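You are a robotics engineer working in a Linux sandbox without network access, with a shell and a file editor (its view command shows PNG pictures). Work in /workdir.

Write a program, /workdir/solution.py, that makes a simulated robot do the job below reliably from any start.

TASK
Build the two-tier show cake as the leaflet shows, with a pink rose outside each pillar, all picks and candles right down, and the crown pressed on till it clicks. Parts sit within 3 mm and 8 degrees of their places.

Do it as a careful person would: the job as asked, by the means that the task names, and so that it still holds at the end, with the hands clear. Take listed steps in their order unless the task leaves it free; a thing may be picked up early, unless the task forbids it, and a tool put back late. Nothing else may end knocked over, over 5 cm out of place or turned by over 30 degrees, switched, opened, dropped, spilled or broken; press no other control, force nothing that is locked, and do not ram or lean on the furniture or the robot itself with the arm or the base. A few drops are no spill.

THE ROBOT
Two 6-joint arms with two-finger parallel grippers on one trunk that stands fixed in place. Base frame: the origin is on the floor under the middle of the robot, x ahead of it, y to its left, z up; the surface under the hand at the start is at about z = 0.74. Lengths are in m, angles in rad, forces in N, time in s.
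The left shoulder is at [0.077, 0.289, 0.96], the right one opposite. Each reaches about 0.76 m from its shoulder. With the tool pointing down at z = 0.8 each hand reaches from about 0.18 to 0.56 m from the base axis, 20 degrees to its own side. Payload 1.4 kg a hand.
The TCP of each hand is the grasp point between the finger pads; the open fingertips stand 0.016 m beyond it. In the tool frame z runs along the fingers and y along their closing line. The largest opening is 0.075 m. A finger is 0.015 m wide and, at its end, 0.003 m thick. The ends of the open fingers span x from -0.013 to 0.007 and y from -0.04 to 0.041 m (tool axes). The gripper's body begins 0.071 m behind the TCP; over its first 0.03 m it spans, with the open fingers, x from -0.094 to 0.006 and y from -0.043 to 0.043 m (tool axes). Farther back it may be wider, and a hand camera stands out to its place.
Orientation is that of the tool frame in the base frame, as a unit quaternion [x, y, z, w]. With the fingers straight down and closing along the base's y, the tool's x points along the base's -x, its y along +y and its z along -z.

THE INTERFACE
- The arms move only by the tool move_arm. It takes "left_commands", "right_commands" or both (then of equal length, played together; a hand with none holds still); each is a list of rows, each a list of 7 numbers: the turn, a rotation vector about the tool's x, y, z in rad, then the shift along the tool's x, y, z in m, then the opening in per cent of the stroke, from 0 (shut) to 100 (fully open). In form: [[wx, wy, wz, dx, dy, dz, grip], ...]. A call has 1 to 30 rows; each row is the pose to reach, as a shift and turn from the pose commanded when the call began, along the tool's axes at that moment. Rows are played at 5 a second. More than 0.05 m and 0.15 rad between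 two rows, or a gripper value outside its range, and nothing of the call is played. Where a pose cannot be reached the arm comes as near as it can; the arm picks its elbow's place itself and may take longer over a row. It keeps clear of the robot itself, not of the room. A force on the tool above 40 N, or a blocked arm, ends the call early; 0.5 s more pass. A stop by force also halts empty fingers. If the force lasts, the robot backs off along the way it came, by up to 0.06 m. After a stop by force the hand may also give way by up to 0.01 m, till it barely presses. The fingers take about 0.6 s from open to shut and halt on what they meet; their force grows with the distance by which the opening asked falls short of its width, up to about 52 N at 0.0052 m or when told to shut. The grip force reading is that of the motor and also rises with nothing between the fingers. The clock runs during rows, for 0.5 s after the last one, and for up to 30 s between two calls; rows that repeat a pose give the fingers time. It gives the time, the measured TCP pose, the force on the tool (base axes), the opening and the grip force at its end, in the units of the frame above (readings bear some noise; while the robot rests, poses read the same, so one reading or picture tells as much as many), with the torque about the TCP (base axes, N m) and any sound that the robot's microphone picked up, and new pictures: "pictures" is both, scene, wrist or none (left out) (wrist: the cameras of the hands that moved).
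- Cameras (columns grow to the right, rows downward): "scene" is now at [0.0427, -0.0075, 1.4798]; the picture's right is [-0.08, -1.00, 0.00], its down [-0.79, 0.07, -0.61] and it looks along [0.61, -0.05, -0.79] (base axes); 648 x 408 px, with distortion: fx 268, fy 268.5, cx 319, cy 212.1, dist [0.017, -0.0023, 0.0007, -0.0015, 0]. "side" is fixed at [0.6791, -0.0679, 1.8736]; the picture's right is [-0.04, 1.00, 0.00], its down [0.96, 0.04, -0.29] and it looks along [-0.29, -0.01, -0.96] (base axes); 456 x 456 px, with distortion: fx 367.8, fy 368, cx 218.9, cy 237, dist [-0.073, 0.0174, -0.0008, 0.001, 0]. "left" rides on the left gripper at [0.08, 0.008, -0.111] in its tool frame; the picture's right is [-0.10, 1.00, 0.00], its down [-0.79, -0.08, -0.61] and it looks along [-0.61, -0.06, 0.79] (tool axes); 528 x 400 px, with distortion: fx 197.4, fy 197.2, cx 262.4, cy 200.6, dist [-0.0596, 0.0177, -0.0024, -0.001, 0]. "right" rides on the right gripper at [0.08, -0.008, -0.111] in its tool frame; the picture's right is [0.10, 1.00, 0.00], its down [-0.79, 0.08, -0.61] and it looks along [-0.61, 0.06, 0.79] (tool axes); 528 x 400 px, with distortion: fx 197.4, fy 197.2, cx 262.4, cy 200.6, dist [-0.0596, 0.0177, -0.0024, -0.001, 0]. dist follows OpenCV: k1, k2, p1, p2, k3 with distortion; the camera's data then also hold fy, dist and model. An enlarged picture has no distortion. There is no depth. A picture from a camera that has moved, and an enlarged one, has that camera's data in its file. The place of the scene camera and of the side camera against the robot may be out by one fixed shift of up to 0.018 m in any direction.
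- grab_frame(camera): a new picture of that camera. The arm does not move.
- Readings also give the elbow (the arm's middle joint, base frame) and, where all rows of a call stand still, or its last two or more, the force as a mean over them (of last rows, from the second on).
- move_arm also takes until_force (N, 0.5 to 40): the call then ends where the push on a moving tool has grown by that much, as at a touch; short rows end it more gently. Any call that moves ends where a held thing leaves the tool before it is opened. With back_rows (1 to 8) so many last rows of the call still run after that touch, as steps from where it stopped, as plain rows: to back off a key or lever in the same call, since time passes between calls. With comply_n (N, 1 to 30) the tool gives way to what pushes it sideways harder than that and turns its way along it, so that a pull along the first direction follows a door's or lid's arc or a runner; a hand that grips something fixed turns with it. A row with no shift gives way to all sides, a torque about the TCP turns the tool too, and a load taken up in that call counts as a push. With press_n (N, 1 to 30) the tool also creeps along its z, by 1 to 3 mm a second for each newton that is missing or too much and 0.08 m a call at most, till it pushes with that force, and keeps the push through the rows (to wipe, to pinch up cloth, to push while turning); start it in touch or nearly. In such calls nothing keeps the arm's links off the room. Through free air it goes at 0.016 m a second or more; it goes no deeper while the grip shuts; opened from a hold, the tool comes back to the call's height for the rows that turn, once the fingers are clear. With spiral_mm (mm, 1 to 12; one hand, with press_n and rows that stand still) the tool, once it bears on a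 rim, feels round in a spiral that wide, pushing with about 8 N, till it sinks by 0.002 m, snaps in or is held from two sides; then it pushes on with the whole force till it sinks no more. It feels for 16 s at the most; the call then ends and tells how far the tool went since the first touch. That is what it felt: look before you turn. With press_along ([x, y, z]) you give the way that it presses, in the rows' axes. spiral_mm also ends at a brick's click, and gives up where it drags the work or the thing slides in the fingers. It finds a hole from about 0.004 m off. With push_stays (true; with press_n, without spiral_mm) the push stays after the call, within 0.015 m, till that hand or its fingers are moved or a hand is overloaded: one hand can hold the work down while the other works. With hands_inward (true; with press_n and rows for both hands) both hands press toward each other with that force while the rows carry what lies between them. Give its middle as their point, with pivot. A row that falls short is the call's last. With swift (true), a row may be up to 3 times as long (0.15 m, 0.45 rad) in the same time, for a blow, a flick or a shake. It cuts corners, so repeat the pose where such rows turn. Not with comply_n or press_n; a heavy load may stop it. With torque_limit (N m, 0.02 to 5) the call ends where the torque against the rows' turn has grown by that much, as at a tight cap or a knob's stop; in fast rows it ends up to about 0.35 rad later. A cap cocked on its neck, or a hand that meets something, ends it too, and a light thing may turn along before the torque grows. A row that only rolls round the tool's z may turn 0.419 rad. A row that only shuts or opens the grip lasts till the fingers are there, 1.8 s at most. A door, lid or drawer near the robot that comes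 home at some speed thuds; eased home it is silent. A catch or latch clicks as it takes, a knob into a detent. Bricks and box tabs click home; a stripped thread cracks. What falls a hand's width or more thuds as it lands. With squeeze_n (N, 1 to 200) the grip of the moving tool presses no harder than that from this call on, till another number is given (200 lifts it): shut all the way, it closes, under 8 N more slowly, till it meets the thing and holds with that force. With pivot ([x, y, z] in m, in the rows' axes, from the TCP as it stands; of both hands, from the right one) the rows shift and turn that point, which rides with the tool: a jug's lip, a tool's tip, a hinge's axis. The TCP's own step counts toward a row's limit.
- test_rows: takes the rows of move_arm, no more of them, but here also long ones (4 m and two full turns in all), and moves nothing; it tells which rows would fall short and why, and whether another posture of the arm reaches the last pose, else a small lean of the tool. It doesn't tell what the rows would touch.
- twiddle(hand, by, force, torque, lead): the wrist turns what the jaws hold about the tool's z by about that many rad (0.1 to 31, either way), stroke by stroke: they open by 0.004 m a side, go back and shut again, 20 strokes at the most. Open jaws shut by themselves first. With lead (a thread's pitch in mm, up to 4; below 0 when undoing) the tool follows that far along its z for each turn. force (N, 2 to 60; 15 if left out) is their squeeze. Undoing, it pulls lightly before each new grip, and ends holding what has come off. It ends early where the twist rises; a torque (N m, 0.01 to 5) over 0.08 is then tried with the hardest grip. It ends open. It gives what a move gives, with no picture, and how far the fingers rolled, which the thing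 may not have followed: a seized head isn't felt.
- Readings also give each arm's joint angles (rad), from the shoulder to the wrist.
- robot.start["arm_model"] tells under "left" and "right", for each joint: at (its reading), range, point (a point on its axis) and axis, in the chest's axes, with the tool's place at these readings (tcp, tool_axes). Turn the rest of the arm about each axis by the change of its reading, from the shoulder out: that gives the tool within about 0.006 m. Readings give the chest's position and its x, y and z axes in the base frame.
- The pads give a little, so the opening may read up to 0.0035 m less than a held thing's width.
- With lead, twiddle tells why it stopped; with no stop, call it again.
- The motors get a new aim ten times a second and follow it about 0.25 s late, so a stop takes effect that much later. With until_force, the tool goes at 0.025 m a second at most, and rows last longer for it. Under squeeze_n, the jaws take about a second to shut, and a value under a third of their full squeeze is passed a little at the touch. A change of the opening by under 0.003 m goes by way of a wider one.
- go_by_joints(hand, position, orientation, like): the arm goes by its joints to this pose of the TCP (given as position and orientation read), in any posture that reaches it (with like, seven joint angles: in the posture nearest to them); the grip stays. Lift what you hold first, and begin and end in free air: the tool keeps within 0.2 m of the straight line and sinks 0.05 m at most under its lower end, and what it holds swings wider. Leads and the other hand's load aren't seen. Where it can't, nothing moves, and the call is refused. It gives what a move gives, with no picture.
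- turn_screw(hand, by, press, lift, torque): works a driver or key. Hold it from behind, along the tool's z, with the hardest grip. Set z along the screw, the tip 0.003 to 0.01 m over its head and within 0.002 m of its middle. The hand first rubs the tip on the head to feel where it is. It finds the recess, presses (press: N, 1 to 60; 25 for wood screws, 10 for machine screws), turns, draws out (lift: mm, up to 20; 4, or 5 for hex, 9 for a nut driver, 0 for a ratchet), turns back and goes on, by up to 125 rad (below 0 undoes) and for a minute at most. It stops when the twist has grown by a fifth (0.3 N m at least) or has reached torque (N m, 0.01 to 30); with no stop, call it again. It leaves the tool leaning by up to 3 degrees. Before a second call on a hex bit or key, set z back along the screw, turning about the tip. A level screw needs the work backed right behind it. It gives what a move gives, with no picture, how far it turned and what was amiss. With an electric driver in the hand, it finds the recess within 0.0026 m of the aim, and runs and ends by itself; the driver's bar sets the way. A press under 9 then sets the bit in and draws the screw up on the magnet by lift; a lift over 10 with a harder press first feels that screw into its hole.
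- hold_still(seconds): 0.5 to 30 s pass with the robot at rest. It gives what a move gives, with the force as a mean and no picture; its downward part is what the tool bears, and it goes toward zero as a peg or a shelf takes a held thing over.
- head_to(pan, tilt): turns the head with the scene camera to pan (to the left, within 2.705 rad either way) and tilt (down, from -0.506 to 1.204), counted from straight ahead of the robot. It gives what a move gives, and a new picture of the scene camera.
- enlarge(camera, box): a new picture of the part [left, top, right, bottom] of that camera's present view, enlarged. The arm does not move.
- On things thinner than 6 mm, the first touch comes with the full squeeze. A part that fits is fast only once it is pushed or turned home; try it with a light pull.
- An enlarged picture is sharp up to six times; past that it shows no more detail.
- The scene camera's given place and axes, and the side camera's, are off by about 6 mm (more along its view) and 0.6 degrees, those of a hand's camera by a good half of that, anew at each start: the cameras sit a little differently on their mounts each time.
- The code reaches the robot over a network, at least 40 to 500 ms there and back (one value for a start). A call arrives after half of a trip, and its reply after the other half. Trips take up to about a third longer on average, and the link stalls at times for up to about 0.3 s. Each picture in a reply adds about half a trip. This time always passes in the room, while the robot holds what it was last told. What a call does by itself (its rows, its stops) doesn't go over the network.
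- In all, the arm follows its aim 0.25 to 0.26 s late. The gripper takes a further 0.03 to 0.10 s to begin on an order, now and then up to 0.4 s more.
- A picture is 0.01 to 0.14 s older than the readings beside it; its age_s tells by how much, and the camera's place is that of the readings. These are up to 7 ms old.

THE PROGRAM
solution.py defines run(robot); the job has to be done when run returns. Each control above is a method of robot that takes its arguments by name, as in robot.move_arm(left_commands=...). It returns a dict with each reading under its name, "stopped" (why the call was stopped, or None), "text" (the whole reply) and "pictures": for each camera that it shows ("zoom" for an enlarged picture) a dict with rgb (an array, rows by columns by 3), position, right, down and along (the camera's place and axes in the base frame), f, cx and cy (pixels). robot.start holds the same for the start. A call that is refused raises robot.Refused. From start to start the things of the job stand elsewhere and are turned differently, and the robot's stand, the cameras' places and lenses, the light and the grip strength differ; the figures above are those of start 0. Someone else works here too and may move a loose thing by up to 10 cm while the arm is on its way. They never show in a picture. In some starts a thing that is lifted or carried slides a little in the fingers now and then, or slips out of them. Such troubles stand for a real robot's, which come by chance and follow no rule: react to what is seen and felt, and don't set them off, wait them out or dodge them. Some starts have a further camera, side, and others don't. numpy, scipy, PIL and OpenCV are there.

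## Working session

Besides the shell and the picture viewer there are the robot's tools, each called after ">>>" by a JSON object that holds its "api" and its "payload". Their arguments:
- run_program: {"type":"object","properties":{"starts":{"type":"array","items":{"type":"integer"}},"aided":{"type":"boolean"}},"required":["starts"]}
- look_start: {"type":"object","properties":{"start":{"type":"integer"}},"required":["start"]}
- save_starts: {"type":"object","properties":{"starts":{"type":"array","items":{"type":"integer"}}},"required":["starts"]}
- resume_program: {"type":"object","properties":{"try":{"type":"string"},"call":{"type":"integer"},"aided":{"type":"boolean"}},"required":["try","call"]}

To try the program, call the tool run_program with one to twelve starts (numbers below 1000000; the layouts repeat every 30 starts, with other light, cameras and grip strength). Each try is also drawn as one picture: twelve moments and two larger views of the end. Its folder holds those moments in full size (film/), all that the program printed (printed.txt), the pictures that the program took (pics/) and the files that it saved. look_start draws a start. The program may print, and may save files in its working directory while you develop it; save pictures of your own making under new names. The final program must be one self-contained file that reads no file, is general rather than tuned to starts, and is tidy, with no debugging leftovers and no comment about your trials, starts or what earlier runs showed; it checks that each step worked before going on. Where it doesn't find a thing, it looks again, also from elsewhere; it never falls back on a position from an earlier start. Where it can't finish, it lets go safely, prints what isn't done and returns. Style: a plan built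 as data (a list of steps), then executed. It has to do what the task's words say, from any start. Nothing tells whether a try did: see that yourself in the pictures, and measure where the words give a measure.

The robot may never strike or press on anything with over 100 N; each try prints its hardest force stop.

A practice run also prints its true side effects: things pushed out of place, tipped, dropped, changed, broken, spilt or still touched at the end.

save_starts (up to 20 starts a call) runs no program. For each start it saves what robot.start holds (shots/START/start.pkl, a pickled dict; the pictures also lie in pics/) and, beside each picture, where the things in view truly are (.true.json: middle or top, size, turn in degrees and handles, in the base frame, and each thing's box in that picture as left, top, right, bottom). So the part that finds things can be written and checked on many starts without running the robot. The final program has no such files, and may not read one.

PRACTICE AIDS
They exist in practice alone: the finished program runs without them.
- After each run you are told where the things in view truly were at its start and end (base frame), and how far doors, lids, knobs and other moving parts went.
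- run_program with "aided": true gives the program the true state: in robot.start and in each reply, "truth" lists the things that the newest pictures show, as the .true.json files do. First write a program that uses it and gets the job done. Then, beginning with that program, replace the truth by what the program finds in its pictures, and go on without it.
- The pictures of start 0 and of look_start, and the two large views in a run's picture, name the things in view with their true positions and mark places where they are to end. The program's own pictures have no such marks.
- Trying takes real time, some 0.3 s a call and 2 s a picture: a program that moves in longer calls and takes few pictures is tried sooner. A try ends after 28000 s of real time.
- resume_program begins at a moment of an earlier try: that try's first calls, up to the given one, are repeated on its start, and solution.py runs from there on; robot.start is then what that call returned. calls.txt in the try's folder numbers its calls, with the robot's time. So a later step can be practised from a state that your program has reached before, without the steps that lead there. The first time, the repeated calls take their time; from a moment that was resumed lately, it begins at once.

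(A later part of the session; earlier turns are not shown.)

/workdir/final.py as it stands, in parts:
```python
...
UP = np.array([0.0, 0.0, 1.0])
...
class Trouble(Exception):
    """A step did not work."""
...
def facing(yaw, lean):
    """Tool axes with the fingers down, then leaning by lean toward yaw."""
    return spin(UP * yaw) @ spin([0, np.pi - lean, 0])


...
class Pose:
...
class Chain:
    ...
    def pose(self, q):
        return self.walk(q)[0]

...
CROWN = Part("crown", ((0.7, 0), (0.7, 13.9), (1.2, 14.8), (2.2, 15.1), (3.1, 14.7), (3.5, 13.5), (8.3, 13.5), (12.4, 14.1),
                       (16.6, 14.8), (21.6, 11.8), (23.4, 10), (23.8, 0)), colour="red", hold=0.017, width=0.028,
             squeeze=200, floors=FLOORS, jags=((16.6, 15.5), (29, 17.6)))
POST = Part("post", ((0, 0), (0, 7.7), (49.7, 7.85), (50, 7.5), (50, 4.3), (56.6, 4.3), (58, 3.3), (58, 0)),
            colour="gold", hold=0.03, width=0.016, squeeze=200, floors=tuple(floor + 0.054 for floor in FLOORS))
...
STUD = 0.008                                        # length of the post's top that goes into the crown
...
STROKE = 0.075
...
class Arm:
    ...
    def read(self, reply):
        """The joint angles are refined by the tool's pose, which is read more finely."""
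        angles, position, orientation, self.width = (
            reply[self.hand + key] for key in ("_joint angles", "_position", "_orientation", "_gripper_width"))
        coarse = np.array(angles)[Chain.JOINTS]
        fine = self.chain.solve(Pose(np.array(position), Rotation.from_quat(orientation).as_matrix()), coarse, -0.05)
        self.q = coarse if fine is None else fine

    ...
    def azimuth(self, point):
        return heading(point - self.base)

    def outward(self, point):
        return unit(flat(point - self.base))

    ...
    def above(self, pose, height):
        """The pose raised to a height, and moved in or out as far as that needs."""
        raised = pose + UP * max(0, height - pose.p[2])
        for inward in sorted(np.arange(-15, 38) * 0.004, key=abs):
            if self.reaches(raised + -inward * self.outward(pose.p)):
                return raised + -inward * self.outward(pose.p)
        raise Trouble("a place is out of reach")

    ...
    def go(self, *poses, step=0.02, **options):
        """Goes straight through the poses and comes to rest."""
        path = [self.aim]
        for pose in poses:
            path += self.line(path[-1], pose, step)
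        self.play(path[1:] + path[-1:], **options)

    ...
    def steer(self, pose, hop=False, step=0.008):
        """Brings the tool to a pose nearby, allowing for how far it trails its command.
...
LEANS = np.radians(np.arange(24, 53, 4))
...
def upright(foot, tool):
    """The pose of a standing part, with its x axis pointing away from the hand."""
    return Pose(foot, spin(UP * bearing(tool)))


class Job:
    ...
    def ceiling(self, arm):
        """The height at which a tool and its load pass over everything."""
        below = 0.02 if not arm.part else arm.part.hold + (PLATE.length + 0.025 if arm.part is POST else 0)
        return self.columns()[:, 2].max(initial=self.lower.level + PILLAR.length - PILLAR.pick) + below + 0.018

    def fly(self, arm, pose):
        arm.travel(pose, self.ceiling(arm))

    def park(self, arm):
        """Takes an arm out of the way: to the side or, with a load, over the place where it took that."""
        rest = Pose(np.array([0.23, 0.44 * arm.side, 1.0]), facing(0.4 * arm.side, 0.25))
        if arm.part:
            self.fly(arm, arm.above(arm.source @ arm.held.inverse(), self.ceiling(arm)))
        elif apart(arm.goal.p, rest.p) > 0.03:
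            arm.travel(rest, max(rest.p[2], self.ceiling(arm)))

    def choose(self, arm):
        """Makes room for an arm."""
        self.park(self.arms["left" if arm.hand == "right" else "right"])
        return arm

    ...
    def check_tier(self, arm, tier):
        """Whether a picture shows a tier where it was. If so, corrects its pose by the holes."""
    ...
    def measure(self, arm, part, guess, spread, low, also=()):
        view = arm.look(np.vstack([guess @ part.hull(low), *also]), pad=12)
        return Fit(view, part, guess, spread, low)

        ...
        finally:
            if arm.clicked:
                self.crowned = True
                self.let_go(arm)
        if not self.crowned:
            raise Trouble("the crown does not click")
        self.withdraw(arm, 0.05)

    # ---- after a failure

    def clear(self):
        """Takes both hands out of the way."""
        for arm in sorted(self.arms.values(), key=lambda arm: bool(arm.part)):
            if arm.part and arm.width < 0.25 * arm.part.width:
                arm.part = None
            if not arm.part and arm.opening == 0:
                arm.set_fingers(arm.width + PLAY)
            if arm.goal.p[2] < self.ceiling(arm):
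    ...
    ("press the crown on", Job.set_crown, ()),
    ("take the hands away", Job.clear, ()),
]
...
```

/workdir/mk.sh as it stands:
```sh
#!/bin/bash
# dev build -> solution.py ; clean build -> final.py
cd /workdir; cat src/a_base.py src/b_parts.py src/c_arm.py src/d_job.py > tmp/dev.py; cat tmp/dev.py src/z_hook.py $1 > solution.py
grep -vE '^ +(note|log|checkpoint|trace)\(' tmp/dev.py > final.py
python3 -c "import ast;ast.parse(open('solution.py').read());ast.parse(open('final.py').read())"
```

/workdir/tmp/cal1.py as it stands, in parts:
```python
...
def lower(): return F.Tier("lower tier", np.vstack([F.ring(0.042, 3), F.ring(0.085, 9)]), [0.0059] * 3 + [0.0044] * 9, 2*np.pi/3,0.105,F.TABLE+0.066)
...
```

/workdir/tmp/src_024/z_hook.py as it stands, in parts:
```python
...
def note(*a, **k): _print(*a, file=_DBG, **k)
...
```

>>> {"api": "run_program", "payload": {"starts": [48,49,50,51,52,53,54,55,56,57,58,59], "aided": false}}

```text
start 48: the program ran to its end; ended at 1067 s after 660 calls; force stops 0; side effects: none; picture: runs/029_start48/film.png
truly, at the start (base frame, m): lower cake tier middle [0.484, -0.009, 0.773], turned -85.0 degrees; pink sugar rose middle [0.373, 0.308, 0.774], turned -90.0 degrees; yellow sugar rose middle [0.373, 0.25, 0.774], turned -90.0 degrees; yellow sugar rose middle [0.373, 0.192, 0.774], turned -90.0 degrees; pink sugar rose middle [0.431, 0.308, 0.774], turned -90.0 degrees; yellow sugar rose middle [0.431, 0.25, 0.774], turned -90.0 degrees; yellow sugar rose middle [0.431, 0.192, 0.774], turned -90.0 degrees; pink sugar rose middle [0.489, 0.308, 0.774], turned -90.0 degrees; yellow sugar rose middle [0.489, 0.25, 0.774], turned -90.0 degrees; yellow sugar rose middle [0.489, 0.192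, 0.774], turned -90.0 degrees; cake pillar middle [0.547, 0.308, 0.785], turned -90.0 degrees; cake pillar middle [0.547, 0.25, 0.785], turned -90.0 degrees; cake pillar middle [0.547, 0.192, 0.785], turned -90.0 degrees; upper cake tier middle [0.504, -0.314, 0.804], turned -94.0 degrees; blue cake candle middle [0.349, -0.238, 0.778], turned -94.0 degrees; blue cake candle middle [0.346, -0.281, 0.778], turned -94.0 degrees
truly, at the end (base frame, m): lower cake tier middle [0.484, -0.009, 0.773], turned -85.0 degrees; pink sugar rose middle [0.436, 0.06, 0.804], turned -124.0 degrees; yellow sugar rose middle [0.402, 0.013, 0.804], turned -116.0 degrees; yellow sugar rose middle [0.492, 0.075, 0.804], turned -99.0 degrees; pink sugar rose middle [0.447, -0.086, 0.804], turned -135.0 degrees; yellow sugar rose middle [0.407, -0.045, 0.804], turned -107.0 degrees; yellow sugar rose middle [0.545, 0.051, 0.804], turned -92.0 degrees; pink sugar rose middle [0.569, -0.003, 0.804], turned -92.0 degrees; yellow sugar rose middle [0.506, -0.092, 0.804], turned -123.0 degrees; yellow sugar rose middle [0.554, -0.059, 0.804], turned -153.0 degrees; cake pillar middle [0.461, 0.026, 0.815], turned -106.0 degrees; cake pillar middle [0.467, -0.047, 0.815], turned -103.0 degrees; cake pillar middle [0.526, -0.005, 0.815], turned -91.0 degrees; upper cake tier middle [0.485, -0.008, 0.9], turned -85.0 degrees; blue cake candle middle [0.489, -0.048, 0.91], turned -77.0 degrees; blue cake candle middle [0.45, 0.009, 0.91], turned -61.0 degrees
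The cake is built.
cpu 114 calls 660 t 1066.9

start 49: the program ran to its end; ended at 1033 s after 700 calls; force stops 0; side effects: none; picture: runs/029_start49/film.png
truly, at the start (base frame, m): lower cake tier middle [0.523, -0.005, 0.773], turned -93.0 degrees; pink sugar rose middle [0.365, 0.312, 0.774], turned -88.0 degrees; yellow sugar rose middle [0.368, 0.254, 0.774], turned -88.0 degrees; yellow sugar rose middle [0.37, 0.196, 0.774], turned -88.0 degrees; pink sugar rose middle [0.423, 0.314, 0.774], turned -88.0 degrees; yellow sugar rose middle [0.426, 0.256, 0.774], turned -88.0 degrees; yellow sugar rose middle [0.428, 0.198, 0.774], turned -88.0 degrees; pink sugar rose middle [0.481, 0.317, 0.774], turned -88.0 degrees; yellow sugar rose middle [0.484, 0.259, 0.774], turned -88.0 degrees; yellow sugar rose middle [0.486, 0.201, 0.774], turned -88.0 degrees; cake pillar middle [0.539, 0.319, 0.785], turned -88.0 degrees; cake pillar middle [0.542, 0.261, 0.785], turned -88.0 degrees; cake pillar middle [0.544, 0.203, 0.785], turned -88.0 degrees; upper cake tier middle [0.484, -0.313, 0.804], turned -106.0 degrees; blue cake candle middle [0.349, -0.205, 0.778], turned -106.0 degrees; blue cake candle middle [0.337, -0.248, 0.778], turned -106.0 degrees
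truly, at the end (base frame, m): lower cake tier middle [0.524, -0.006, 0.773], turned -93.0 degrees; pink sugar rose middle [0.486, 0.069, 0.804], turned -117.0 degrees; yellow sugar rose middle [0.446, 0.027, 0.804], turned -114.0 degrees; yellow sugar rose middle [0.586, -0.064, 0.804], turned -101.0 degrees; pink sugar rose middle [0.478, -0.077, 0.804], turned -82.0 degrees; yellow sugar rose middle [0.443, -0.031, 0.804], turned -101.0 degrees; yellow sugar rose middle [0.534, -0.09, 0.804], turned -115.0 degrees; pink sugar rose middle [0.608, -0.01, 0.804], turned -99.0 degrees; yellow sugar rose middle [0.544, 0.077, 0.804], turned -87.0 degrees; yellow sugar rose middle [0.592, 0.045, 0.804], turned -100.0 degrees; cake pillar middle [0.505, 0.032, 0.815], turned -102.0 degrees; cake pillar middle [0.502, -0.041, 0.815], turned -101.0 degrees; cake pillar middle [0.566, -0.008, 0.815], turned -99.0 degrees; upper cake tier middle [0.525, -0.006, 0.9], turned -93.0 degrees; blue cake candle middle [0.561, 0.012, 0.91], turned -95.0 degrees; blue cake candle middle [0.524, -0.045, 0.91], turned -87.0 degrees
The cake is built.
cpu 137 calls 700 t 1032.6

start 50: the program ran to its end; ended at 1313 s after 700 calls; force stops 0; side effects: none; picture: runs/029_start50/film.png
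truly, at the start (base frame, m): lower cake tier middle [0.516, -0.01, 0.773], turned -82.0 degrees; pink sugar rose middle [0.36, 0.314, 0.774], turned -91.0 degrees; yellow sugar rose middle [0.359, 0.256, 0.774], turned -91.0 degrees; yellow sugar rose middle [0.357, 0.198, 0.774], turned -91.0 degrees; pink sugar rose middle [0.418, 0.312, 0.774], turned -91.0 degrees; yellow sugar rose middle [0.417, 0.254, 0.774], turned -91.0 degrees; yellow sugar rose middle [0.415, 0.196, 0.774], turned -91.0 degrees; pink sugar rose middle [0.476, 0.311, 0.774], turned -91.0 degrees; yellow sugar rose middle [0.475, 0.253, 0.774], turned -91.0 degrees; yellow sugar rose middle [0.473, 0.195, 0.774], turned -91.0 degrees; cake pillar middle [0.534, 0.31, 0.785], turned -91.0 degrees; cake pillar middle [0.533, 0.252, 0.785], turned -91.0 degrees; cake pillar middle [0.531, 0.194, 0.785], turned -91.0 degrees; upper cake tier middle [0.524, -0.303, 0.804], turned -92.0 degrees; blue cake candle middle [0.367, -0.233, 0.778], turned -92.0 degrees; blue cake candle middle [0.366, -0.277, 0.778], turned -92.0 degrees
truly, at the end (base frame, m): lower cake tier middle [0.516, -0.01, 0.773], turned -82.0 degrees; pink sugar rose middle [0.465, 0.057, 0.804], turned -125.0 degrees; yellow sugar rose middle [0.589, -0.055, 0.804], turned -107.0 degrees; yellow sugar rose middle [0.542, -0.091, 0.804], turned -152.0 degrees; pink sugar rose middle [0.485, -0.089, 0.804], turned -66.0 degrees; yellow sugar rose middle [0.433, 0.008, 0.804], turned -122.0 degrees; yellow sugar rose middle [0.52, 0.075, 0.804], turned -101.0 degrees; pink sugar rose middle [0.6, 0.002, 0.804], turned -93.0 degrees; yellow sugar rose middle [0.441, -0.05, 0.804], turned -116.0 degrees; yellow sugar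 rose middle [0.574, 0.053, 0.804], turned -95.0 degrees; cake pillar middle [0.501, -0.048, 0.815], turned -104.0 degrees; cake pillar middle [0.491, 0.024, 0.815], turned -99.0 degrees; cake pillar middle [0.559, -0.004, 0.815], turned -91.0 degrees; upper cake tier middle [0.518, -0.009, 0.9], turned -82.0 degrees; blue cake candle middle [0.55, 0.016, 0.91], turned -81.0 degrees; blue cake candle middle [0.481, 0.007, 0.91], turned -60.0 degrees
The cake is built.
cpu 122 calls 700 t 1312.3

start 51: the program ran to its end; ended at 949 s after 648 calls; force stops 0; side effects: none; picture: runs/029_start51/film.png
truly, at the start (base frame, m): lower cake tier middle [0.468, 0.005, 0.773], turned -94.0 degrees; pink sugar rose middle [0.369, 0.34, 0.774], turned -88.0 degrees; yellow sugar rose middle [0.371, 0.282, 0.774], turned -88.0 degrees; yellow sugar rose middle [0.372, 0.224, 0.774], turned -88.0 degrees; pink sugar rose middle [0.427, 0.342, 0.774], turned -88.0 degrees; yellow sugar rose middle [0.429, 0.284, 0.774], turned -88.0 degrees; yellow sugar rose middle [0.43, 0.226, 0.774], turned -88.0 degrees; pink sugar rose middle [0.485, 0.344, 0.774], turned -88.0 degrees; yellow sugar rose middle [0.487, 0.286, 0.774], turned -88.0 degrees; yellow sugar rose middle [0.488, 0.228, 0.774], turned -88.0 degrees; cake pillar middle [0.543, 0.345, 0.785], turned -88.0 degrees; cake pillar middle [0.545, 0.287, 0.785], turned -88.0 degrees; cake pillar middle [0.546, 0.229, 0.785], turned -88.0 degrees; upper cake tier middle [0.541, -0.338, 0.804], turned -110.0 degrees; blue cake candle middle [0.413, -0.223, 0.778], turned -110.0 degrees; blue cake candle middle [0.398, -0.264, 0.778], turned -110.0 degrees
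truly, at the end (base frame, m): lower cake tier middle [0.469, 0.005, 0.773], turned -94.0 degrees; pink sugar rose middle [0.432, 0.081, 0.804], turned -128.0 degrees; yellow sugar rose middle [0.391, 0.039, 0.804], turned -124.0 degrees; yellow sugar rose middle [0.387, -0.019, 0.804], turned -119.0 degrees; pink sugar rose middle [0.421, -0.066, 0.804], turned 149.0 degrees; yellow sugar rose middle [0.489, 0.087, 0.804], turned -83.0 degrees; yellow sugar rose middle [0.538, 0.055, 0.804], turned -85.0 degrees; pink sugar rose middle [0.554, -0.001, 0.804], turned -95.0 degrees; yellow sugar rose middle [0.478, -0.08, 0.804], turned -149.0 degrees; yellow sugar rose middle [0.53, -0.055, 0.804], turned -167.0 degrees; cake pillar middle [0.446, -0.03, 0.815], turned -165.0 degrees; cake pillar middle [0.451, 0.043, 0.815], turned -101.0 degrees; cake pillar middle [0.511, 0.002, 0.815], turned -93.0 degrees; upper cake tier middle [0.47, 0.006, 0.9], turned -94.0 degrees; blue cake candle middle [0.437, 0.029, 0.91], turned -80.0 degrees; blue cake candle middle [0.467, -0.034, 0.91], turned -83.0 degrees
The cake is built.
cpu 117 calls 648 t 949.4

start 52: the program ran to its end; ended at 979 s after 641 calls; force stops 0; side effects: none; picture: runs/029_start52/film.png
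truly, at the start (base frame, m): lower cake tier middle [0.473, -0.003, 0.773], turned -102.0 degrees; pink sugar rose middle [0.361, 0.348, 0.774], turned -90.0 degrees; yellow sugar rose middle [0.361, 0.29, 0.774], turned -90.0 degrees; yellow sugar rose middle [0.361, 0.232, 0.774], turned -90.0 degrees; pink sugar rose middle [0.419, 0.348, 0.774], turned -90.0 degrees; yellow sugar rose middle [0.419, 0.29, 0.774], turned -90.0 degrees; yellow sugar rose middle [0.419, 0.232, 0.774], turned -90.0 degrees; pink sugar rose middle [0.477, 0.348, 0.774], turned -90.0 degrees; yellow sugar rose middle [0.477, 0.29, 0.774], turned -90.0 degrees; yellow sugar rose middle [0.477, 0.232, 0.774], turned -90.0 degrees; cake pillar middle [0.535, 0.348, 0.785], turned -90.0 degrees; cake pillar middle [0.535, 0.29, 0.785], turned -90.0 degrees; cake pillar middle [0.535, 0.232, 0.785], turned -90.0 degrees; upper cake tier middle [0.493, -0.304, 0.804], turned -101.0 degrees; blue cake candle middle [0.35, -0.208, 0.778], turned -101.0 degrees; blue cake candle middle [0.341, -0.251, 0.778], turned -101.0 degrees
truly, at the end (base frame, m): lower cake tier middle [0.473, -0.003, 0.773], turned -102.0 degrees; pink sugar rose middle [0.448, 0.078, 0.804], turned -128.0 degrees; yellow sugar rose middle [0.402, 0.043, 0.804], turned -125.0 degrees; yellow sugar rose middle [0.389, -0.014, 0.804], turned -121.0 degrees; pink sugar rose middle [0.416, -0.065, 0.804], turned -134.0 degrees; yellow sugar rose middle [0.506, 0.075, 0.804], turned -95.0 degrees; yellow sugar rose middle [0.549, 0.036, 0.804], turned -88.0 degrees; pink sugar rose middle [0.556, -0.021, 0.804], turned -99.0 degrees; yellow sugar rose middle [0.47, -0.088, 0.804], turned -102.0 degrees; yellow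 sugar rose middle [0.525, -0.07, 0.804], turned -170.0 degrees; cake pillar middle [0.445, -0.033, 0.815], turned -110.0 degrees; cake pillar middle [0.461, 0.038, 0.815], turned -101.0 degrees; cake pillar middle [0.515, -0.011, 0.815], turned -97.0 degrees; upper cake tier middle [0.474, -0.002, 0.9], turned -103.0 degrees; blue cake candle middle [0.445, 0.025, 0.91], turned -78.0 degrees; blue cake candle middle [0.466, -0.041, 0.91], turned -79.0 degrees
The cake is built.
cpu 114 calls 641 t 978.8

start 53: the program ran to its end; ended at 1058 s after 637 calls; force stops 0; side effects: none; picture: runs/029_start53/film.png
truly, at the start (base frame, m): lower cake tier middle [0.523, 0.002, 0.773], turned -87.0 degrees; pink sugar rose middle [0.369, 0.336, 0.774], turned -93.0 degrees; yellow sugar rose middle [0.366, 0.278, 0.774], turned -93.0 degrees; yellow sugar rose middle [0.363, 0.22, 0.774], turned -93.0 degrees; pink sugar rose middle [0.427, 0.333, 0.774], turned -93.0 degrees; yellow sugar rose middle [0.424, 0.275, 0.774], turned -93.0 degrees; yellow sugar rose middle [0.421, 0.217, 0.774], turned -93.0 degrees; pink sugar rose middle [0.485, 0.33, 0.774], turned -93.0 degrees; yellow sugar rose middle [0.482, 0.272, 0.774], turned -93.0 degrees; yellow sugar rose middle [0.479, 0.214, 0.774], turned -93.0 degrees; cake pillar middle [0.543, 0.327, 0.785], turned -93.0 degrees; cake pillar middle [0.54, 0.269, 0.785], turned -93.0 degrees; cake pillar middle [0.537, 0.211, 0.785], turned -93.0 degrees; upper cake tier middle [0.541, -0.314, 0.804], turned -105.0 degrees; blue cake candle middle [0.405, -0.21, 0.778], turned -105.0 degrees; blue cake candle middle [0.393, -0.252, 0.778], turned -105.0 degrees
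truly, at the end (base frame, m): lower cake tier middle [0.524, 0.002, 0.773], turned -87.0 degrees; pink sugar rose middle [0.478, 0.072, 0.804], turned -129.0 degrees; yellow sugar rose middle [0.592, -0.05, 0.804], turned -112.0 degrees; yellow sugar rose middle [0.543, -0.081, 0.804], turned -106.0 degrees; pink sugar rose middle [0.486, -0.075, 0.804], turned -160.0 degrees; yellow sugar rose middle [0.443, 0.026, 0.804], turned -125.0 degrees; yellow sugar rose middle [0.446, -0.032, 0.804], turned -120.0 degrees; pink sugar rose middle [0.609, 0.006, 0.804], turned -85.0 degrees; yellow sugar rose middle [0.534, 0.086, 0.804], turned -84.0 degrees; yellow sugar rose middle [0.586, 0.06, 0.804], turned -85.0 degrees; cake pillar middle [0.506, -0.036, 0.815], turned -160.0 degrees; cake pillar middle [0.501, 0.037, 0.815], turned -101.0 degrees; cake pillar middle [0.566, 0.004, 0.815], turned -93.0 degrees; upper cake tier middle [0.525, 0.003, 0.9], turned -87.0 degrees; blue cake candle middle [0.559, 0.024, 0.91], turned -97.0 degrees; blue cake candle middle [0.49, 0.021, 0.91], turned -76.0 degrees
The cake is built.
cpu 120 calls 637 t 1058.3

start 54: the program ran to its end; ended at 1025 s after 648 calls; force stops 0; side effects: none; picture: runs/029_start54/film.png
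truly, at the start (base frame, m): lower cake tier middle [0.473, 0.011, 0.773], turned -84.0 degrees; pink sugar rose middle [0.356, 0.313, 0.774], turned -88.0 degrees; yellow sugar rose middle [0.359, 0.255, 0.774], turned -88.0 degrees; yellow sugar rose middle [0.361, 0.197, 0.774], turned -88.0 degrees; pink sugar rose middle [0.414, 0.315, 0.774], turned -88.0 degrees; yellow sugar rose middle [0.417, 0.258, 0.774], turned -88.0 degrees; yellow sugar rose middle [0.419, 0.2, 0.774], turned -88.0 degrees; pink sugar rose middle [0.472, 0.318, 0.774], turned -88.0 degrees; yellow sugar rose middle [0.475, 0.26, 0.774], turned -88.0 degrees; yellow sugar rose middle [0.477, 0.202, 0.774], turned -88.0 degrees; cake pillar middle [0.53, 0.32, 0.785], turned -88.0 degrees; cake pillar middle [0.533, 0.262, 0.785], turned -88.0 degrees; cake pillar middle [0.535, 0.204, 0.785], turned -88.0 degrees; upper cake tier middle [0.521, -0.35, 0.804], turned -112.0 degrees; blue cake candle middle [0.4, -0.229, 0.778], turned -112.0 degrees; blue cake candle middle [0.383, -0.269, 0.778], turned -112.0 degrees
truly, at the end (base frame, m): lower cake tier middle [0.473, 0.011, 0.773], turned -84.0 degrees; pink sugar rose middle [0.424, 0.079, 0.804], turned -122.0 degrees; yellow sugar rose middle [0.391, 0.031, 0.804], turned -117.0 degrees; yellow sugar rose middle [0.48, 0.095, 0.804], turned -96.0 degrees; pink sugar rose middle [0.438, -0.066, 0.804], turned -132.0 degrees; yellow sugar rose middle [0.397, -0.026, 0.804], turned -105.0 degrees; yellow sugar rose middle [0.533, 0.071, 0.804], turned -89.0 degrees; pink sugar rose middle [0.558, 0.019, 0.804], turned -90.0 degrees; yellow sugar rose middle [0.496, -0.072, 0.804], turned -132.0 degrees; yellow sugar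 rose middle [0.544, -0.037, 0.804], turned -90.0 degrees; cake pillar middle [0.449, 0.045, 0.815], turned -105.0 degrees; cake pillar middle [0.456, -0.028, 0.815], turned -103.0 degrees; cake pillar middle [0.515, 0.015, 0.815], turned -89.0 degrees; upper cake tier middle [0.475, 0.011, 0.9], turned -85.0 degrees; blue cake candle middle [0.439, 0.028, 0.91], turned -81.0 degrees; blue cake candle middle [0.478, -0.028, 0.91], turned -85.0 degrees
The cake is built.
cpu 113 calls 648 t 1024.7

start 55: the program ran to its end; ended at 1000 s after 682 calls; force stops 0; side effects: none; picture: runs/029_start55/film.png
truly, at the start (base frame, m): lower cake tier middle [0.518, 0.001, 0.773], turned -92.0 degrees; pink sugar rose middle [0.367, 0.317, 0.774], turned -86.0 degrees; yellow sugar rose middle [0.371, 0.259, 0.774], turned -86.0 degrees; yellow sugar rose middle [0.375, 0.201, 0.774], turned -86.0 degrees; pink sugar rose middle [0.425, 0.321, 0.774], turned -86.0 degrees; yellow sugar rose middle [0.429, 0.263, 0.774], turned -86.0 degrees; yellow sugar rose middle [0.433, 0.205, 0.774], turned -86.0 degrees; pink sugar rose middle [0.483, 0.325, 0.774], turned -86.0 degrees; yellow sugar rose middle [0.487, 0.267, 0.774], turned -86.0 degrees; yellow sugar rose middle [0.491, 0.209, 0.774], turned -86.0 degrees; cake pillar middle [0.541, 0.329, 0.785], turned -86.0 degrees; cake pillar middle [0.545, 0.271, 0.785], turned -86.0 degrees; cake pillar middle [0.549, 0.213, 0.785], turned -86.0 degrees; upper cake tier middle [0.534, -0.303, 0.804], turned -88.0 degrees; blue cake candle middle [0.373, -0.242, 0.778], turned -88.0 degrees; blue cake candle middle [0.375, -0.286, 0.778], turned -88.0 degrees
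truly, at the end (base frame, m): lower cake tier middle [0.518, 0.001, 0.773], turned -92.0 degrees; pink sugar rose middle [0.478, 0.076, 0.804], turned -117.0 degrees; yellow sugar rose middle [0.581, -0.056, 0.804], turned -112.0 degrees; yellow sugar rose middle [0.53, -0.083, 0.804], turned -99.0 degrees; pink sugar rose middle [0.473, -0.071, 0.804], turned -61.0 degrees; yellow sugar rose middle [0.44, 0.033, 0.804], turned -115.0 degrees; yellow sugar rose middle [0.437, -0.025, 0.804], turned -113.0 degrees; pink sugar rose middle [0.603, -0.002, 0.804], turned -98.0 degrees; yellow sugar rose middle [0.536, 0.084, 0.804], turned -85.0 degrees; yellow sugar rose middle [0.585, 0.053, 0.804], turned -93.0 degrees; cake pillar middle [0.499, 0.038, 0.815], turned -106.0 degrees; cake pillar middle [0.496, -0.034, 0.815], turned -101.0 degrees; cake pillar middle [0.56, 0.0, 0.815], turned -87.0 degrees; upper cake tier middle [0.519, 0.002, 0.9], turned -92.0 degrees; blue cake candle middle [0.554, 0.02, 0.91], turned -76.0 degrees; blue cake candle middle [0.484, -0.016, 0.91], turned -57.0 degrees
The cake is built.
cpu 128 calls 682 t 999.7

start 56: the program ran to its end; ended at 1063 s after 647 calls; force stops 0; side effects: none; picture: runs/029_start56/film.png
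truly, at the start (base frame, m): lower cake tier middle [0.461, -0.008, 0.773], turned -96.0 degrees; pink sugar rose middle [0.368, 0.312, 0.774], turned -91.0 degrees; yellow sugar rose middle [0.367, 0.254, 0.774], turned -91.0 degrees; yellow sugar rose middle [0.366, 0.196, 0.774], turned -91.0 degrees; pink sugar rose middle [0.426, 0.311, 0.774], turned -91.0 degrees; yellow sugar rose middle [0.425, 0.253, 0.774], turned -91.0 degrees; yellow sugar rose middle [0.424, 0.195, 0.774], turned -91.0 degrees; pink sugar rose middle [0.484, 0.311, 0.774], turned -91.0 degrees; yellow sugar rose middle [0.483, 0.253, 0.774], turned -91.0 degrees; yellow sugar rose middle [0.482, 0.195, 0.774], turned -91.0 degrees; cake pillar middle [0.542, 0.31, 0.785], turned -91.0 degrees; cake pillar middle [0.541, 0.252, 0.785], turned -91.0 degrees; cake pillar middle [0.54, 0.194, 0.785], turned -91.0 degrees; upper cake tier middle [0.534, -0.341, 0.804], turned -108.0 degrees; blue cake candle middle [0.404, -0.229, 0.778], turned -108.0 degrees; blue cake candle middle [0.39, -0.271, 0.778], turned -108.0 degrees
truly, at the end (base frame, m): lower cake tier middle [0.461, -0.008, 0.773], turned -96.0 degrees; pink sugar rose middle [0.426, 0.069, 0.804], turned -125.0 degrees; yellow sugar rose middle [0.385, 0.029, 0.804], turned -122.0 degrees; yellow sugar rose middle [0.379, -0.029, 0.804], turned -121.0 degrees; pink sugar rose middle [0.411, -0.077, 0.804], turned -69.0 degrees; yellow sugar rose middle [0.484, 0.073, 0.804], turned -92.0 degrees; yellow sugar rose middle [0.532, 0.04, 0.804], turned -84.0 degrees; pink sugar rose middle [0.545, -0.017, 0.804], turned -105.0 degrees; yellow sugar rose middle [0.467, -0.093, 0.804], turned -147.0 degrees; yellow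 sugar rose middle [0.52, -0.069, 0.804], turned -166.0 degrees; cake pillar middle [0.444, 0.031, 0.815], turned -97.0 degrees; cake pillar middle [0.437, -0.041, 0.815], turned -109.0 degrees; cake pillar middle [0.503, -0.012, 0.815], turned -93.0 degrees; upper cake tier middle [0.462, -0.007, 0.9], turned -96.0 degrees; blue cake candle middle [0.43, 0.017, 0.91], turned -77.0 degrees; blue cake candle middle [0.458, -0.046, 0.91], turned -80.0 degrees
The cake is built.
cpu 114 calls 647 t 1062.7

start 57: the program ran to its end; ended at 1153 s after 636 calls; force stops 0; side effects: none; picture: runs/029_start57/film.png
truly, at the start (base frame, m): lower cake tier middle [0.484, -0.004, 0.773], turned -83.0 degrees; pink sugar rose middle [0.371, 0.333, 0.774], turned -98.0 degrees; yellow sugar rose middle [0.363, 0.275, 0.774], turned -98.0 degrees; yellow sugar rose middle [0.355, 0.218, 0.774], turned -98.0 degrees; pink sugar rose middle [0.428, 0.325, 0.774], turned -98.0 degrees; yellow sugar rose middle [0.421, 0.268, 0.774], turned -98.0 degrees; yellow sugar rose middle [0.413, 0.21, 0.774], turned -98.0 degrees; pink sugar rose middle [0.486, 0.317, 0.774], turned -98.0 degrees; yellow sugar rose middle [0.478, 0.26, 0.774], turned -98.0 degrees; yellow sugar rose middle [0.47, 0.202, 0.774], turned -98.0 degrees; cake pillar middle [0.543, 0.31, 0.785], turned -98.0 degrees; cake pillar middle [0.535, 0.252, 0.785], turned -98.0 degrees; cake pillar middle [0.528, 0.195, 0.785], turned -98.0 degrees; upper cake tier middle [0.521, -0.346, 0.804], turned -99.0 degrees; blue cake candle middle [0.374, -0.256, 0.778], turned -99.0 degrees; blue cake candle middle [0.367, -0.299, 0.778], turned -99.0 degrees
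truly, at the end (base frame, m): lower cake tier middle [0.484, -0.004, 0.773], turned -83.0 degrees; pink sugar rose middle [0.434, 0.064, 0.804], turned -137.0 degrees; yellow sugar rose middle [0.402, 0.015, 0.804], turned -132.0 degrees; yellow sugar rose middle [0.49, 0.08, 0.804], turned -108.0 degrees; pink sugar rose middle [0.451, -0.083, 0.804], turned 154.0 degrees; yellow sugar rose middle [0.409, -0.043, 0.804], turned -107.0 degrees; yellow sugar rose middle [0.543, 0.057, 0.804], turned -91.0 degrees; pink sugar rose middle [0.569, 0.005, 0.804], turned -90.0 degrees; yellow sugar rose middle [0.508, -0.086, 0.804], turned -143.0 degrees; yellow sugar rose middle [0.556, -0.051, 0.804], turned -150.0 degrees; cake pillar middle [0.527, 0.0, 0.815], turned -151.0 degrees; cake pillar middle [0.46, 0.029, 0.815], turned -97.0 degrees; cake pillar middle [0.468, -0.043, 0.815], turned -106.0 degrees; upper cake tier middle [0.486, -0.004, 0.9], turned -84.0 degrees; blue cake candle middle [0.449, 0.013, 0.91], turned -68.0 degrees; blue cake candle middle [0.454, -0.027, 0.91], turned -65.0 degrees
The cake is built.
cpu 118 calls 636 t 1152.5

start 58: the program ran to its end; ended at 1024 s after 668 calls; force stops 0; side effects: none; picture: runs/029_start58/film.png
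truly, at the start (base frame, m): lower cake tier middle [0.525, 0.0, 0.773], turned -97.0 degrees; pink sugar rose middle [0.363, 0.328, 0.774], turned -94.0 degrees; yellow sugar rose middle [0.359, 0.27, 0.774], turned -94.0 degrees; yellow sugar rose middle [0.355, 0.213, 0.774], turned -94.0 degrees; pink sugar rose middle [0.421, 0.324, 0.774], turned -94.0 degrees; yellow sugar rose middle [0.417, 0.266, 0.774], turned -94.0 degrees; yellow sugar rose middle [0.413, 0.208, 0.774], turned -94.0 degrees; pink sugar rose middle [0.479, 0.32, 0.774], turned -94.0 degrees; yellow sugar rose middle [0.475, 0.262, 0.774], turned -94.0 degrees; yellow sugar rose middle [0.471, 0.204, 0.774], turned -94.0 degrees; cake pillar middle [0.537, 0.316, 0.785], turned -94.0 degrees; cake pillar middle [0.533, 0.258, 0.785], turned -94.0 degrees; cake pillar middle [0.529, 0.2, 0.785], turned -94.0 degrees; upper cake tier middle [0.523, -0.266, 0.804], turned -87.0 degrees; blue cake candle middle [0.361, -0.208, 0.778], turned -87.0 degrees; blue cake candle middle [0.363, -0.252, 0.778], turned -87.0 degrees
truly, at the end (base frame, m): lower cake tier middle [0.525, 0.0, 0.773], turned -97.0 degrees; pink sugar rose middle [0.492, 0.078, 0.804], turned -127.0 degrees; yellow sugar rose middle [0.45, 0.038, 0.804], turned -123.0 degrees; yellow sugar rose middle [0.584, -0.062, 0.804], turned -120.0 degrees; pink sugar rose middle [0.475, -0.068, 0.804], turned -131.0 degrees; yellow sugar rose middle [0.443, -0.019, 0.804], turned -98.0 degrees; yellow sugar rose middle [0.53, -0.085, 0.804], turned -125.0 degrees; pink sugar rose middle [0.61, -0.01, 0.804], turned -97.0 degrees; yellow sugar rose middle [0.551, 0.081, 0.804], turned -83.0 degrees; yellow sugar rose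 middle [0.597, 0.046, 0.804], turned -106.0 degrees; cake pillar middle [0.568, -0.005, 0.815], turned -157.0 degrees; cake pillar middle [0.509, 0.039, 0.815], turned -100.0 degrees; cake pillar middle [0.501, -0.033, 0.815], turned -102.0 degrees; upper cake tier middle [0.526, 0.001, 0.9], turned -97.0 degrees; blue cake candle middle [0.495, 0.026, 0.91], turned -63.0 degrees; blue cake candle middle [0.522, -0.038, 0.91], turned -68.0 degrees
The cake is built.
cpu 122 calls 668 t 1023.8

start 59: the program ran to its end; ended at 1115 s after 650 calls; force stops 0; side effects: none; picture: runs/029_start59/film.png
truly, at the start (base frame, m): lower cake tier middle [0.461, -0.006, 0.773], turned -80.0 degrees; pink sugar rose middle [0.37, 0.323, 0.774], turned -89.0 degrees; yellow sugar rose middle [0.371, 0.265, 0.774], turned -89.0 degrees; yellow sugar rose middle [0.372, 0.207, 0.774], turned -89.0 degrees; pink sugar rose middle [0.428, 0.324, 0.774], turned -89.0 degrees; yellow sugar rose middle [0.429, 0.266, 0.774], turned -89.0 degrees; yellow sugar rose middle [0.43, 0.208, 0.774], turned -89.0 degrees; pink sugar rose middle [0.486, 0.325, 0.774], turned -89.0 degrees; yellow sugar rose middle [0.487, 0.267, 0.774], turned -89.0 degrees; yellow sugar rose middle [0.488, 0.209, 0.774], turned -89.0 degrees; cake pillar middle [0.544, 0.326, 0.785], turned -89.0 degrees; cake pillar middle [0.545, 0.268, 0.785], turned -89.0 degrees; cake pillar middle [0.546, 0.21, 0.785], turned -89.0 degrees; upper cake tier middle [0.548, -0.361, 0.804], turned -107.0 degrees; blue cake candle middle [0.415, -0.252, 0.778], turned -107.0 degrees; blue cake candle middle [0.402, -0.294, 0.778], turned -107.0 degrees
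truly, at the end (base frame, m): lower cake tier middle [0.461, -0.006, 0.773], turned -79.0 degrees; pink sugar rose middle [0.406, 0.058, 0.804], turned -130.0 degrees; yellow sugar rose middle [0.377, 0.008, 0.804], turned -124.0 degrees; yellow sugar rose middle [0.461, 0.079, 0.804], turned -102.0 degrees; pink sugar rose middle [0.433, -0.086, 0.804], turned -128.0 degrees; yellow sugar rose middle [0.388, -0.049, 0.804], turned -110.0 degrees; yellow sugar rose middle [0.516, 0.059, 0.804], turned -83.0 degrees; pink sugar rose middle [0.545, 0.01, 0.804], turned -83.0 degrees; yellow sugar rose middle [0.491, -0.086, 0.804], turned -115.0 degrees; yellow sugar rose middle [0.535, -0.048, 0.804], turned -144.0 degrees; cake pillar middle [0.434, 0.026, 0.815], turned -99.0 degrees; cake pillar middle [0.447, -0.045, 0.815], turned -107.0 degrees; cake pillar middle [0.503, 0.002, 0.815], turned -93.0 degrees; upper cake tier middle [0.462, -0.005, 0.9], turned -80.0 degrees; blue cake candle middle [0.47, -0.044, 0.91], turned -83.0 degrees; blue cake candle middle [0.425, 0.009, 0.91], turned -67.0 degrees
The cake is built.
cpu 127 calls 650 t 1114.8
```

View /workdir/runs/029_start53/film.png

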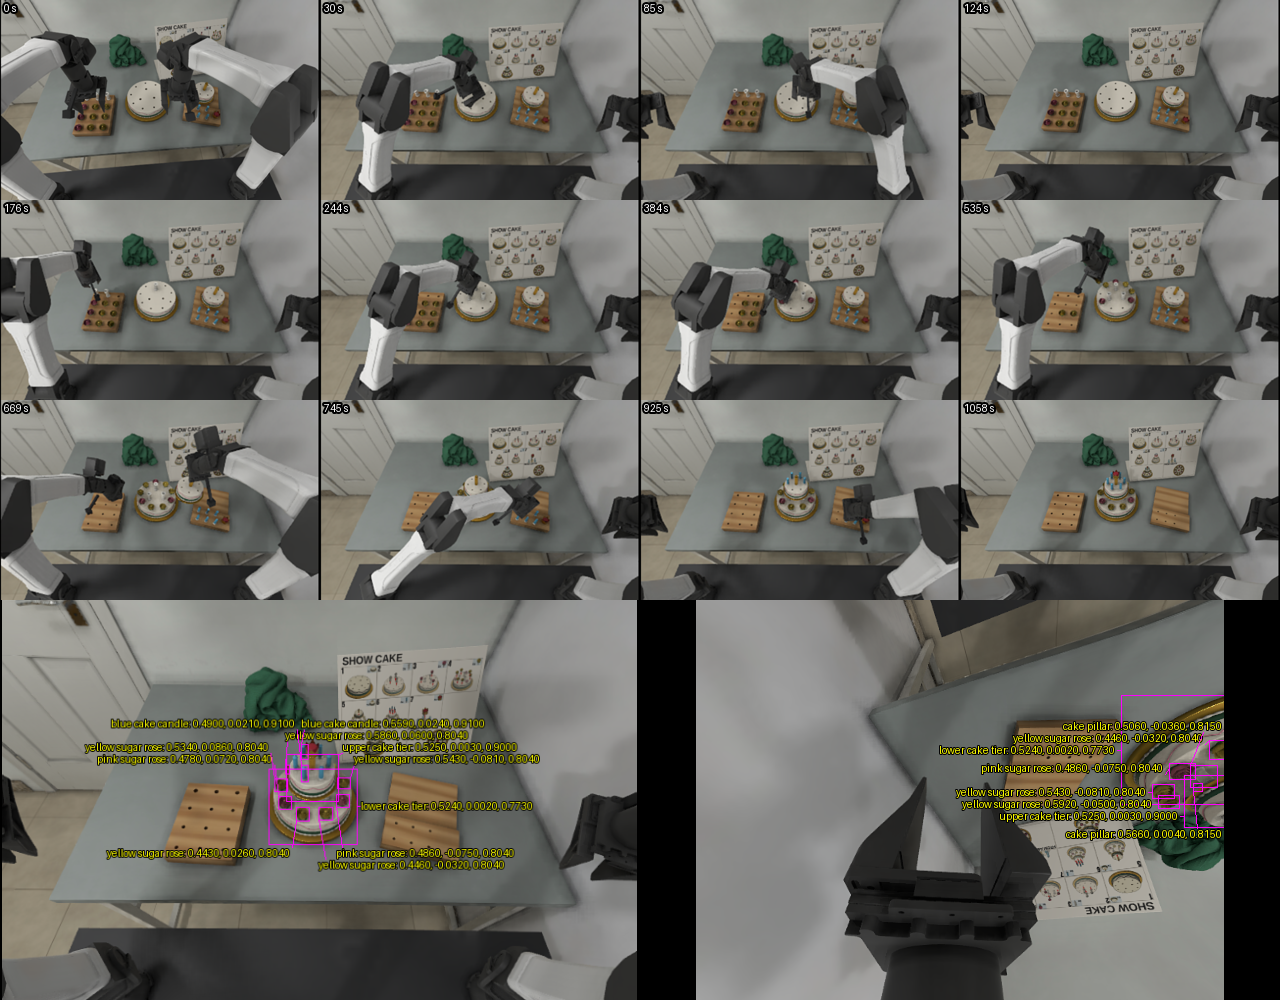

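```bash
cd /workdir; ls runs/029_start53 runs/029_start53/film | head -40; for s in 48 49 50 51 52 53 54 55 56 57 58 59; do f=runs/029_start$s/dbg.txt; echo "$s snap=$(grep -c snap $f) blocked=$(grep -c BLOCKED $f) slid=$(grep -c SLID $f) seated=$(grep -c 'seated True' $f) heard=$(grep -o "heard: [a-z ]*" $f | sort | uniq -c | tr '\n' ' ') $(grep floors $f) $(grep -c calibrated $f)"; done
```

```text
runs/029_start53:
calls.txt
dbg.txt
film
film.png
log.pkl
pics
printed.txt
solution.py

runs/029_start53/film:
00_0s.png
01_30s.png
02_85s.png
03_124s.png
04_176s.png
05_244s.png
06_384s.png
07_535s.png
08_669s.png
09_745s.png
10_925s.png
11_1058s.png
48 snap=1 blocked=2 slid=0 seated=18 heard=      1 heard: snap     floors [0.59 0.31 0.28] 2
49 snap=1 blocked=3 slid=1 seated=18 heard=      1 heard: snap     floors [0.55 0.31 0.18] 2
50 snap=1 blocked=3 slid=0 seated=18 heard=      1 heard: snap     floors [0.59 0.29 0.23] 2
51 snap=1 blocked=0 slid=0 seated=18 heard=      1 heard: snap     floors [0.54 0.28 0.2 ] 2
52 snap=1 blocked=2 slid=0 seated=18 heard=      1 heard: snap     floors [0.62 0.29 0.14] 2
53 snap=1 blocked=0 slid=0 seated=18 heard=      1 heard: snap     floors [0.59 0.32 0.2 ] 2
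54 snap=1 blocked=1 slid=0 seated=18 heard=      1 heard: snap     floors [0.57 0.28 0.19] 2
55 snap=1 blocked=4 slid=1 seated=18 heard=      1 heard: snap     floors [0.58 0.32 0.23] 2
56 snap=1 blocked=0 slid=0 seated=18 heard=      1 heard: snap     floors [0.59 0.3  0.17] 2
57 snap=1 blocked=1 slid=0 seated=18 heard=      1 heard: snap     floors [0.57 0.29 0.27] 2
58 snap=1 blocked=4 slid=0 seated=18 heard=      1 heard: snap     floors [0.6  0.31 0.28] 2
59 snap=1 blocked=2 slid=0 seated=18 heard=      1 heard: snap     floors [0.58 0.3  0.2 ] 2
```

```bash
cd /workdir; python3 - <<'PY'
def sub(path, old, new, n=1):
    s=open(path).read(); assert s.count(old)==n, (path, old, s.count(old)); open(path,'w').write(s.replace(old,new))
A,B,C,D=['src/%s.py'%k for k in ('a_base','b_parts','c_arm','d_job')]
sub(D,'''    # ---- after a failure
''','''    def check_top(self):
        """Confirms in a picture that the candles stand and that the crown sits on the post."""
        arm, tier = self.choose(self.arms[("right", "left")[self.failures % 2]]), self.upper
        rise = UP * (POST.length - STUD)
        arm.opening = STROKE
        self.fly(arm, arm.above(Pose(tier.pose.p - 0.06 * arm.outward(tier.pose.p), facing(arm.azimuth(tier.pose.p), LEANS[1])),
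                                self.ceiling(arm)))
        if not self.check_tier(arm, tier):
            raise Trouble("the candles are not to be seen")
        post = self.measure(arm, POST, upright(tier.pose.p, arm.tool), [0.003, 0.003, 0.001, 0.005, 0.005], 0.0).pose.p
        fit = self.measure(arm, CROWN, upright(post + rise, arm.tool), [0.001, 0.001, 0.003, 0.02, 0.02], 0.0)
        note("   top", round(fit.share, 2), ((post - tier.pose.p) * 1e3).round(1), ((fit.pose.p - post - rise) @ fit.pose.R * 1e3).round(1), np.degrees(fit.pose.tilt).round(1))
        if fit.share < 0.3 or np.linalg.norm(fit.pose.p - post - rise) > 0.004:
            raise Trouble("the crown is not to be seen on the post")

    # ---- after a failure
''')
sub(D,'''    ("take the hands away", Job.clear, ()),''','''    ("check the candles and the crown", Job.check_top, ()),
    ("take the hands away", Job.clear, ()),''')
PY
for s in 48 49 50 52 54 55 57 58 59; do echo "-- $s"; grep -E '^(pillar|pink|yellow|candle|crown)|BLOCKED' runs/029_start$s/dbg.txt | grep -B1 BLOCKED | grep -v '^--' | cut -c1-90; done
```

```text
-- 48
pink rose 6 t 343.2 211
   depth -0.6 [ 3.6 -0.1] then -0.1   BLOCKED
yellow rose 7 t 609.3 397
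   depth -2.6 [2.8 0.2] then -1.8   BLOCKED
-- 49
yellow rose 4 t 431.8 299
   depth -0.4 [ 4.4 -0.1] then -0.5   BLOCKED
candle 3 t 729.6 495
   depth -0.6 [1.1 2.3] then 0.7   BLOCKED
candle 5 t 920.4 636
   depth 0.1 [2.8 0.2] then 0.2   BLOCKED
-- 50
yellow rose 8 t 628.2 353
   depth -1.0 [ 2.2 -0.8] then -0.7   BLOCKED
candle 5 t 1018.2 551
   depth -0.2 [3.4 1.5] then 0.5   BLOCKED
   depth -0.1 [2.5 0.9] then 0.0   BLOCKED
-- 52
yellow rose 5 t 462.0 299
   depth -0.8 [3.2 0.7] then -0.6   BLOCKED
yellow rose 8 t 510.5 337
   depth -1.2 [ 2.2 -1.7] then -0.6   BLOCKED
-- 54
yellow rose 7 t 571.6 370
   depth -2.3 [3.1 0.6] then -2.2   BLOCKED
-- 55
yellow rose 7 t 426.4 300
   depth -0.7 [3.6 0.8] then -0.1   BLOCKED
yellow rose 11 t 505.4 360
   depth -0.6 [ 4.6 -0.3] then -0.8   BLOCKED
candle 3 t 720.6 493
   depth 0.3 [1.3 1.1] then 0.3   BLOCKED
candle 4 t 814.1 561
   depth -0.2 [2.6 0.1] then -0.0   BLOCKED
-- 57
yellow rose 11 t 605.3 342
   depth -0.6 [ 4.  -0.2] then -0.2   BLOCKED
-- 58
candle 0 t 806.5 525
   depth 0.3 [ 2.3 -0.5] then 0.6   BLOCKED
   depth -0.2 [4.5 0.1] then 0.1   BLOCKED
candle 1 t 909.5 598
   depth 0.5 [1.6 0. ] then 0.6   BLOCKED
   depth -0.2 [2.  0.1] then -0.1   BLOCKED
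-- 59
crown t 1020.6 610
   depth 0.7 [1.7 0.7] then 1.0   BLOCKED
   depth -0.1 [1.1 0.1] then 0.2   BLOCKED
```

```bash
cd /workdir; ./mk.sh; (for d in "(0.015,0)" "(0.03,0)" "(0.06,0)" "(0.02,0.05)" "(0.02,-0.06)"; do python3 tmp/plan2.py 5 7 "$d" | sed -n 2p; done > tmp/o1.txt & for d in "(-0.1,0)" "(-0.08,0.05)" "(-0.08,-0.05)" "(0.1,0)" "(0,0.06)"; do python3 tmp/plan2.py 17 26 "$d"| sed -n 2p; done > tmp/o2.txt; wait); cat tmp/o1.txt tmp/o2.txt
```

```text
 7 (0.557,0.012) short  0 | 40/2 36/0 28/0 | 52/4(d17) 40/2 28/1 | R44/1 R40/1 40/1 | R52/0 48/1 48/1 |
 7 (0.572,0.012) short  0 | 44/0 36/0 32/0 | 52/5(d17) 40/2 28/1 | R44/2 R40/1 44/1 | R52/0 52/0 52/0 |
 7 (0.602,0.012) short 30 | 44/0 36/0 28/0 | 52/4(d17) 40/2 28/1 | R44/1 R40/1 40/1 | R52/0 48/1 48/1 |
 7 (0.562,0.062) short 20 | 32/0 28/0 28/0 | 40/3(d10) 28/2(d7) 28/1 | 40/2 R32/1 32/1 | R52/0 48/2(d2) 48/0 |
 7 (0.562,-0.048) short 20 | 44/0 36/0 28/0 | 48/5(d13) 36/3 28/1 | R32/1 R40/1 40/1 | 44/5(d9) 40/1 40/1 |
26 (0.361,-0.008) short  0 | 28/0 28/0 28/0 | 28/1(d7) 28/2(d7) 28/1 | 28/1 28/2 28/1 | 24/0 24/1 24/0 |
26 (0.381,0.042) short  0 | 28/0 28/0 28/0 | 28/2 28/2(d7) 28/1 | 28/1 28/2 28/1 | 28/1 28/2 28/0 |
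26 (0.381,-0.058) short  0 | 28/0 28/0 28/0 | 24/2 24/2 28/1 | 28/2 28/2 28/1 | 24/0 24/1 24/0 |
26 (0.561,-0.008) short  0 | 44/0 36/0 28/0 | 52/4(d17) 36/3 28/1 | R40/1 R40/1 44/1 | R48/1 48/2 48/0 |
26 (0.461,0.052) short  0 | 28/0 28/0 28/0 | 28/2(d7) 28/2 28/1 | 28/1 28/2 28/1 | 40/4 40/2(d9) 36/0 |
```

```bash
cd /workdir; cat > tmp/x3.py <<'PY'
def _push(job):
    arm, c = job.choose(job.arms['left']), job.lower.pose.p
    to = {0.523: 0.6, 0.484: 0.572, 0.461: 0.59}[min((0.523, 0.484, 0.461), key=lambda x: abs(x - c[0]))]
    R = facing(0, 0.7); arm.opening = STROKE
    start = Pose(np.array([c[0] - 0.13, c[1], 0.792]), R)
    job.fly(arm, start)
    for k in range(2): arm.steer(start + np.array([to - c[0] + 0.02, 0, 0]) * (k + 1) / 2, step=0.003)
    arm.go(arm.goal + np.array([-0.03, 0, 0.01]))
    job.park(arm)
PLAN = PLAN[:2] + [('push', _push, ())] + PLAN
PY
./mk.sh tmp/x3.py
```

```text
(no output)
```

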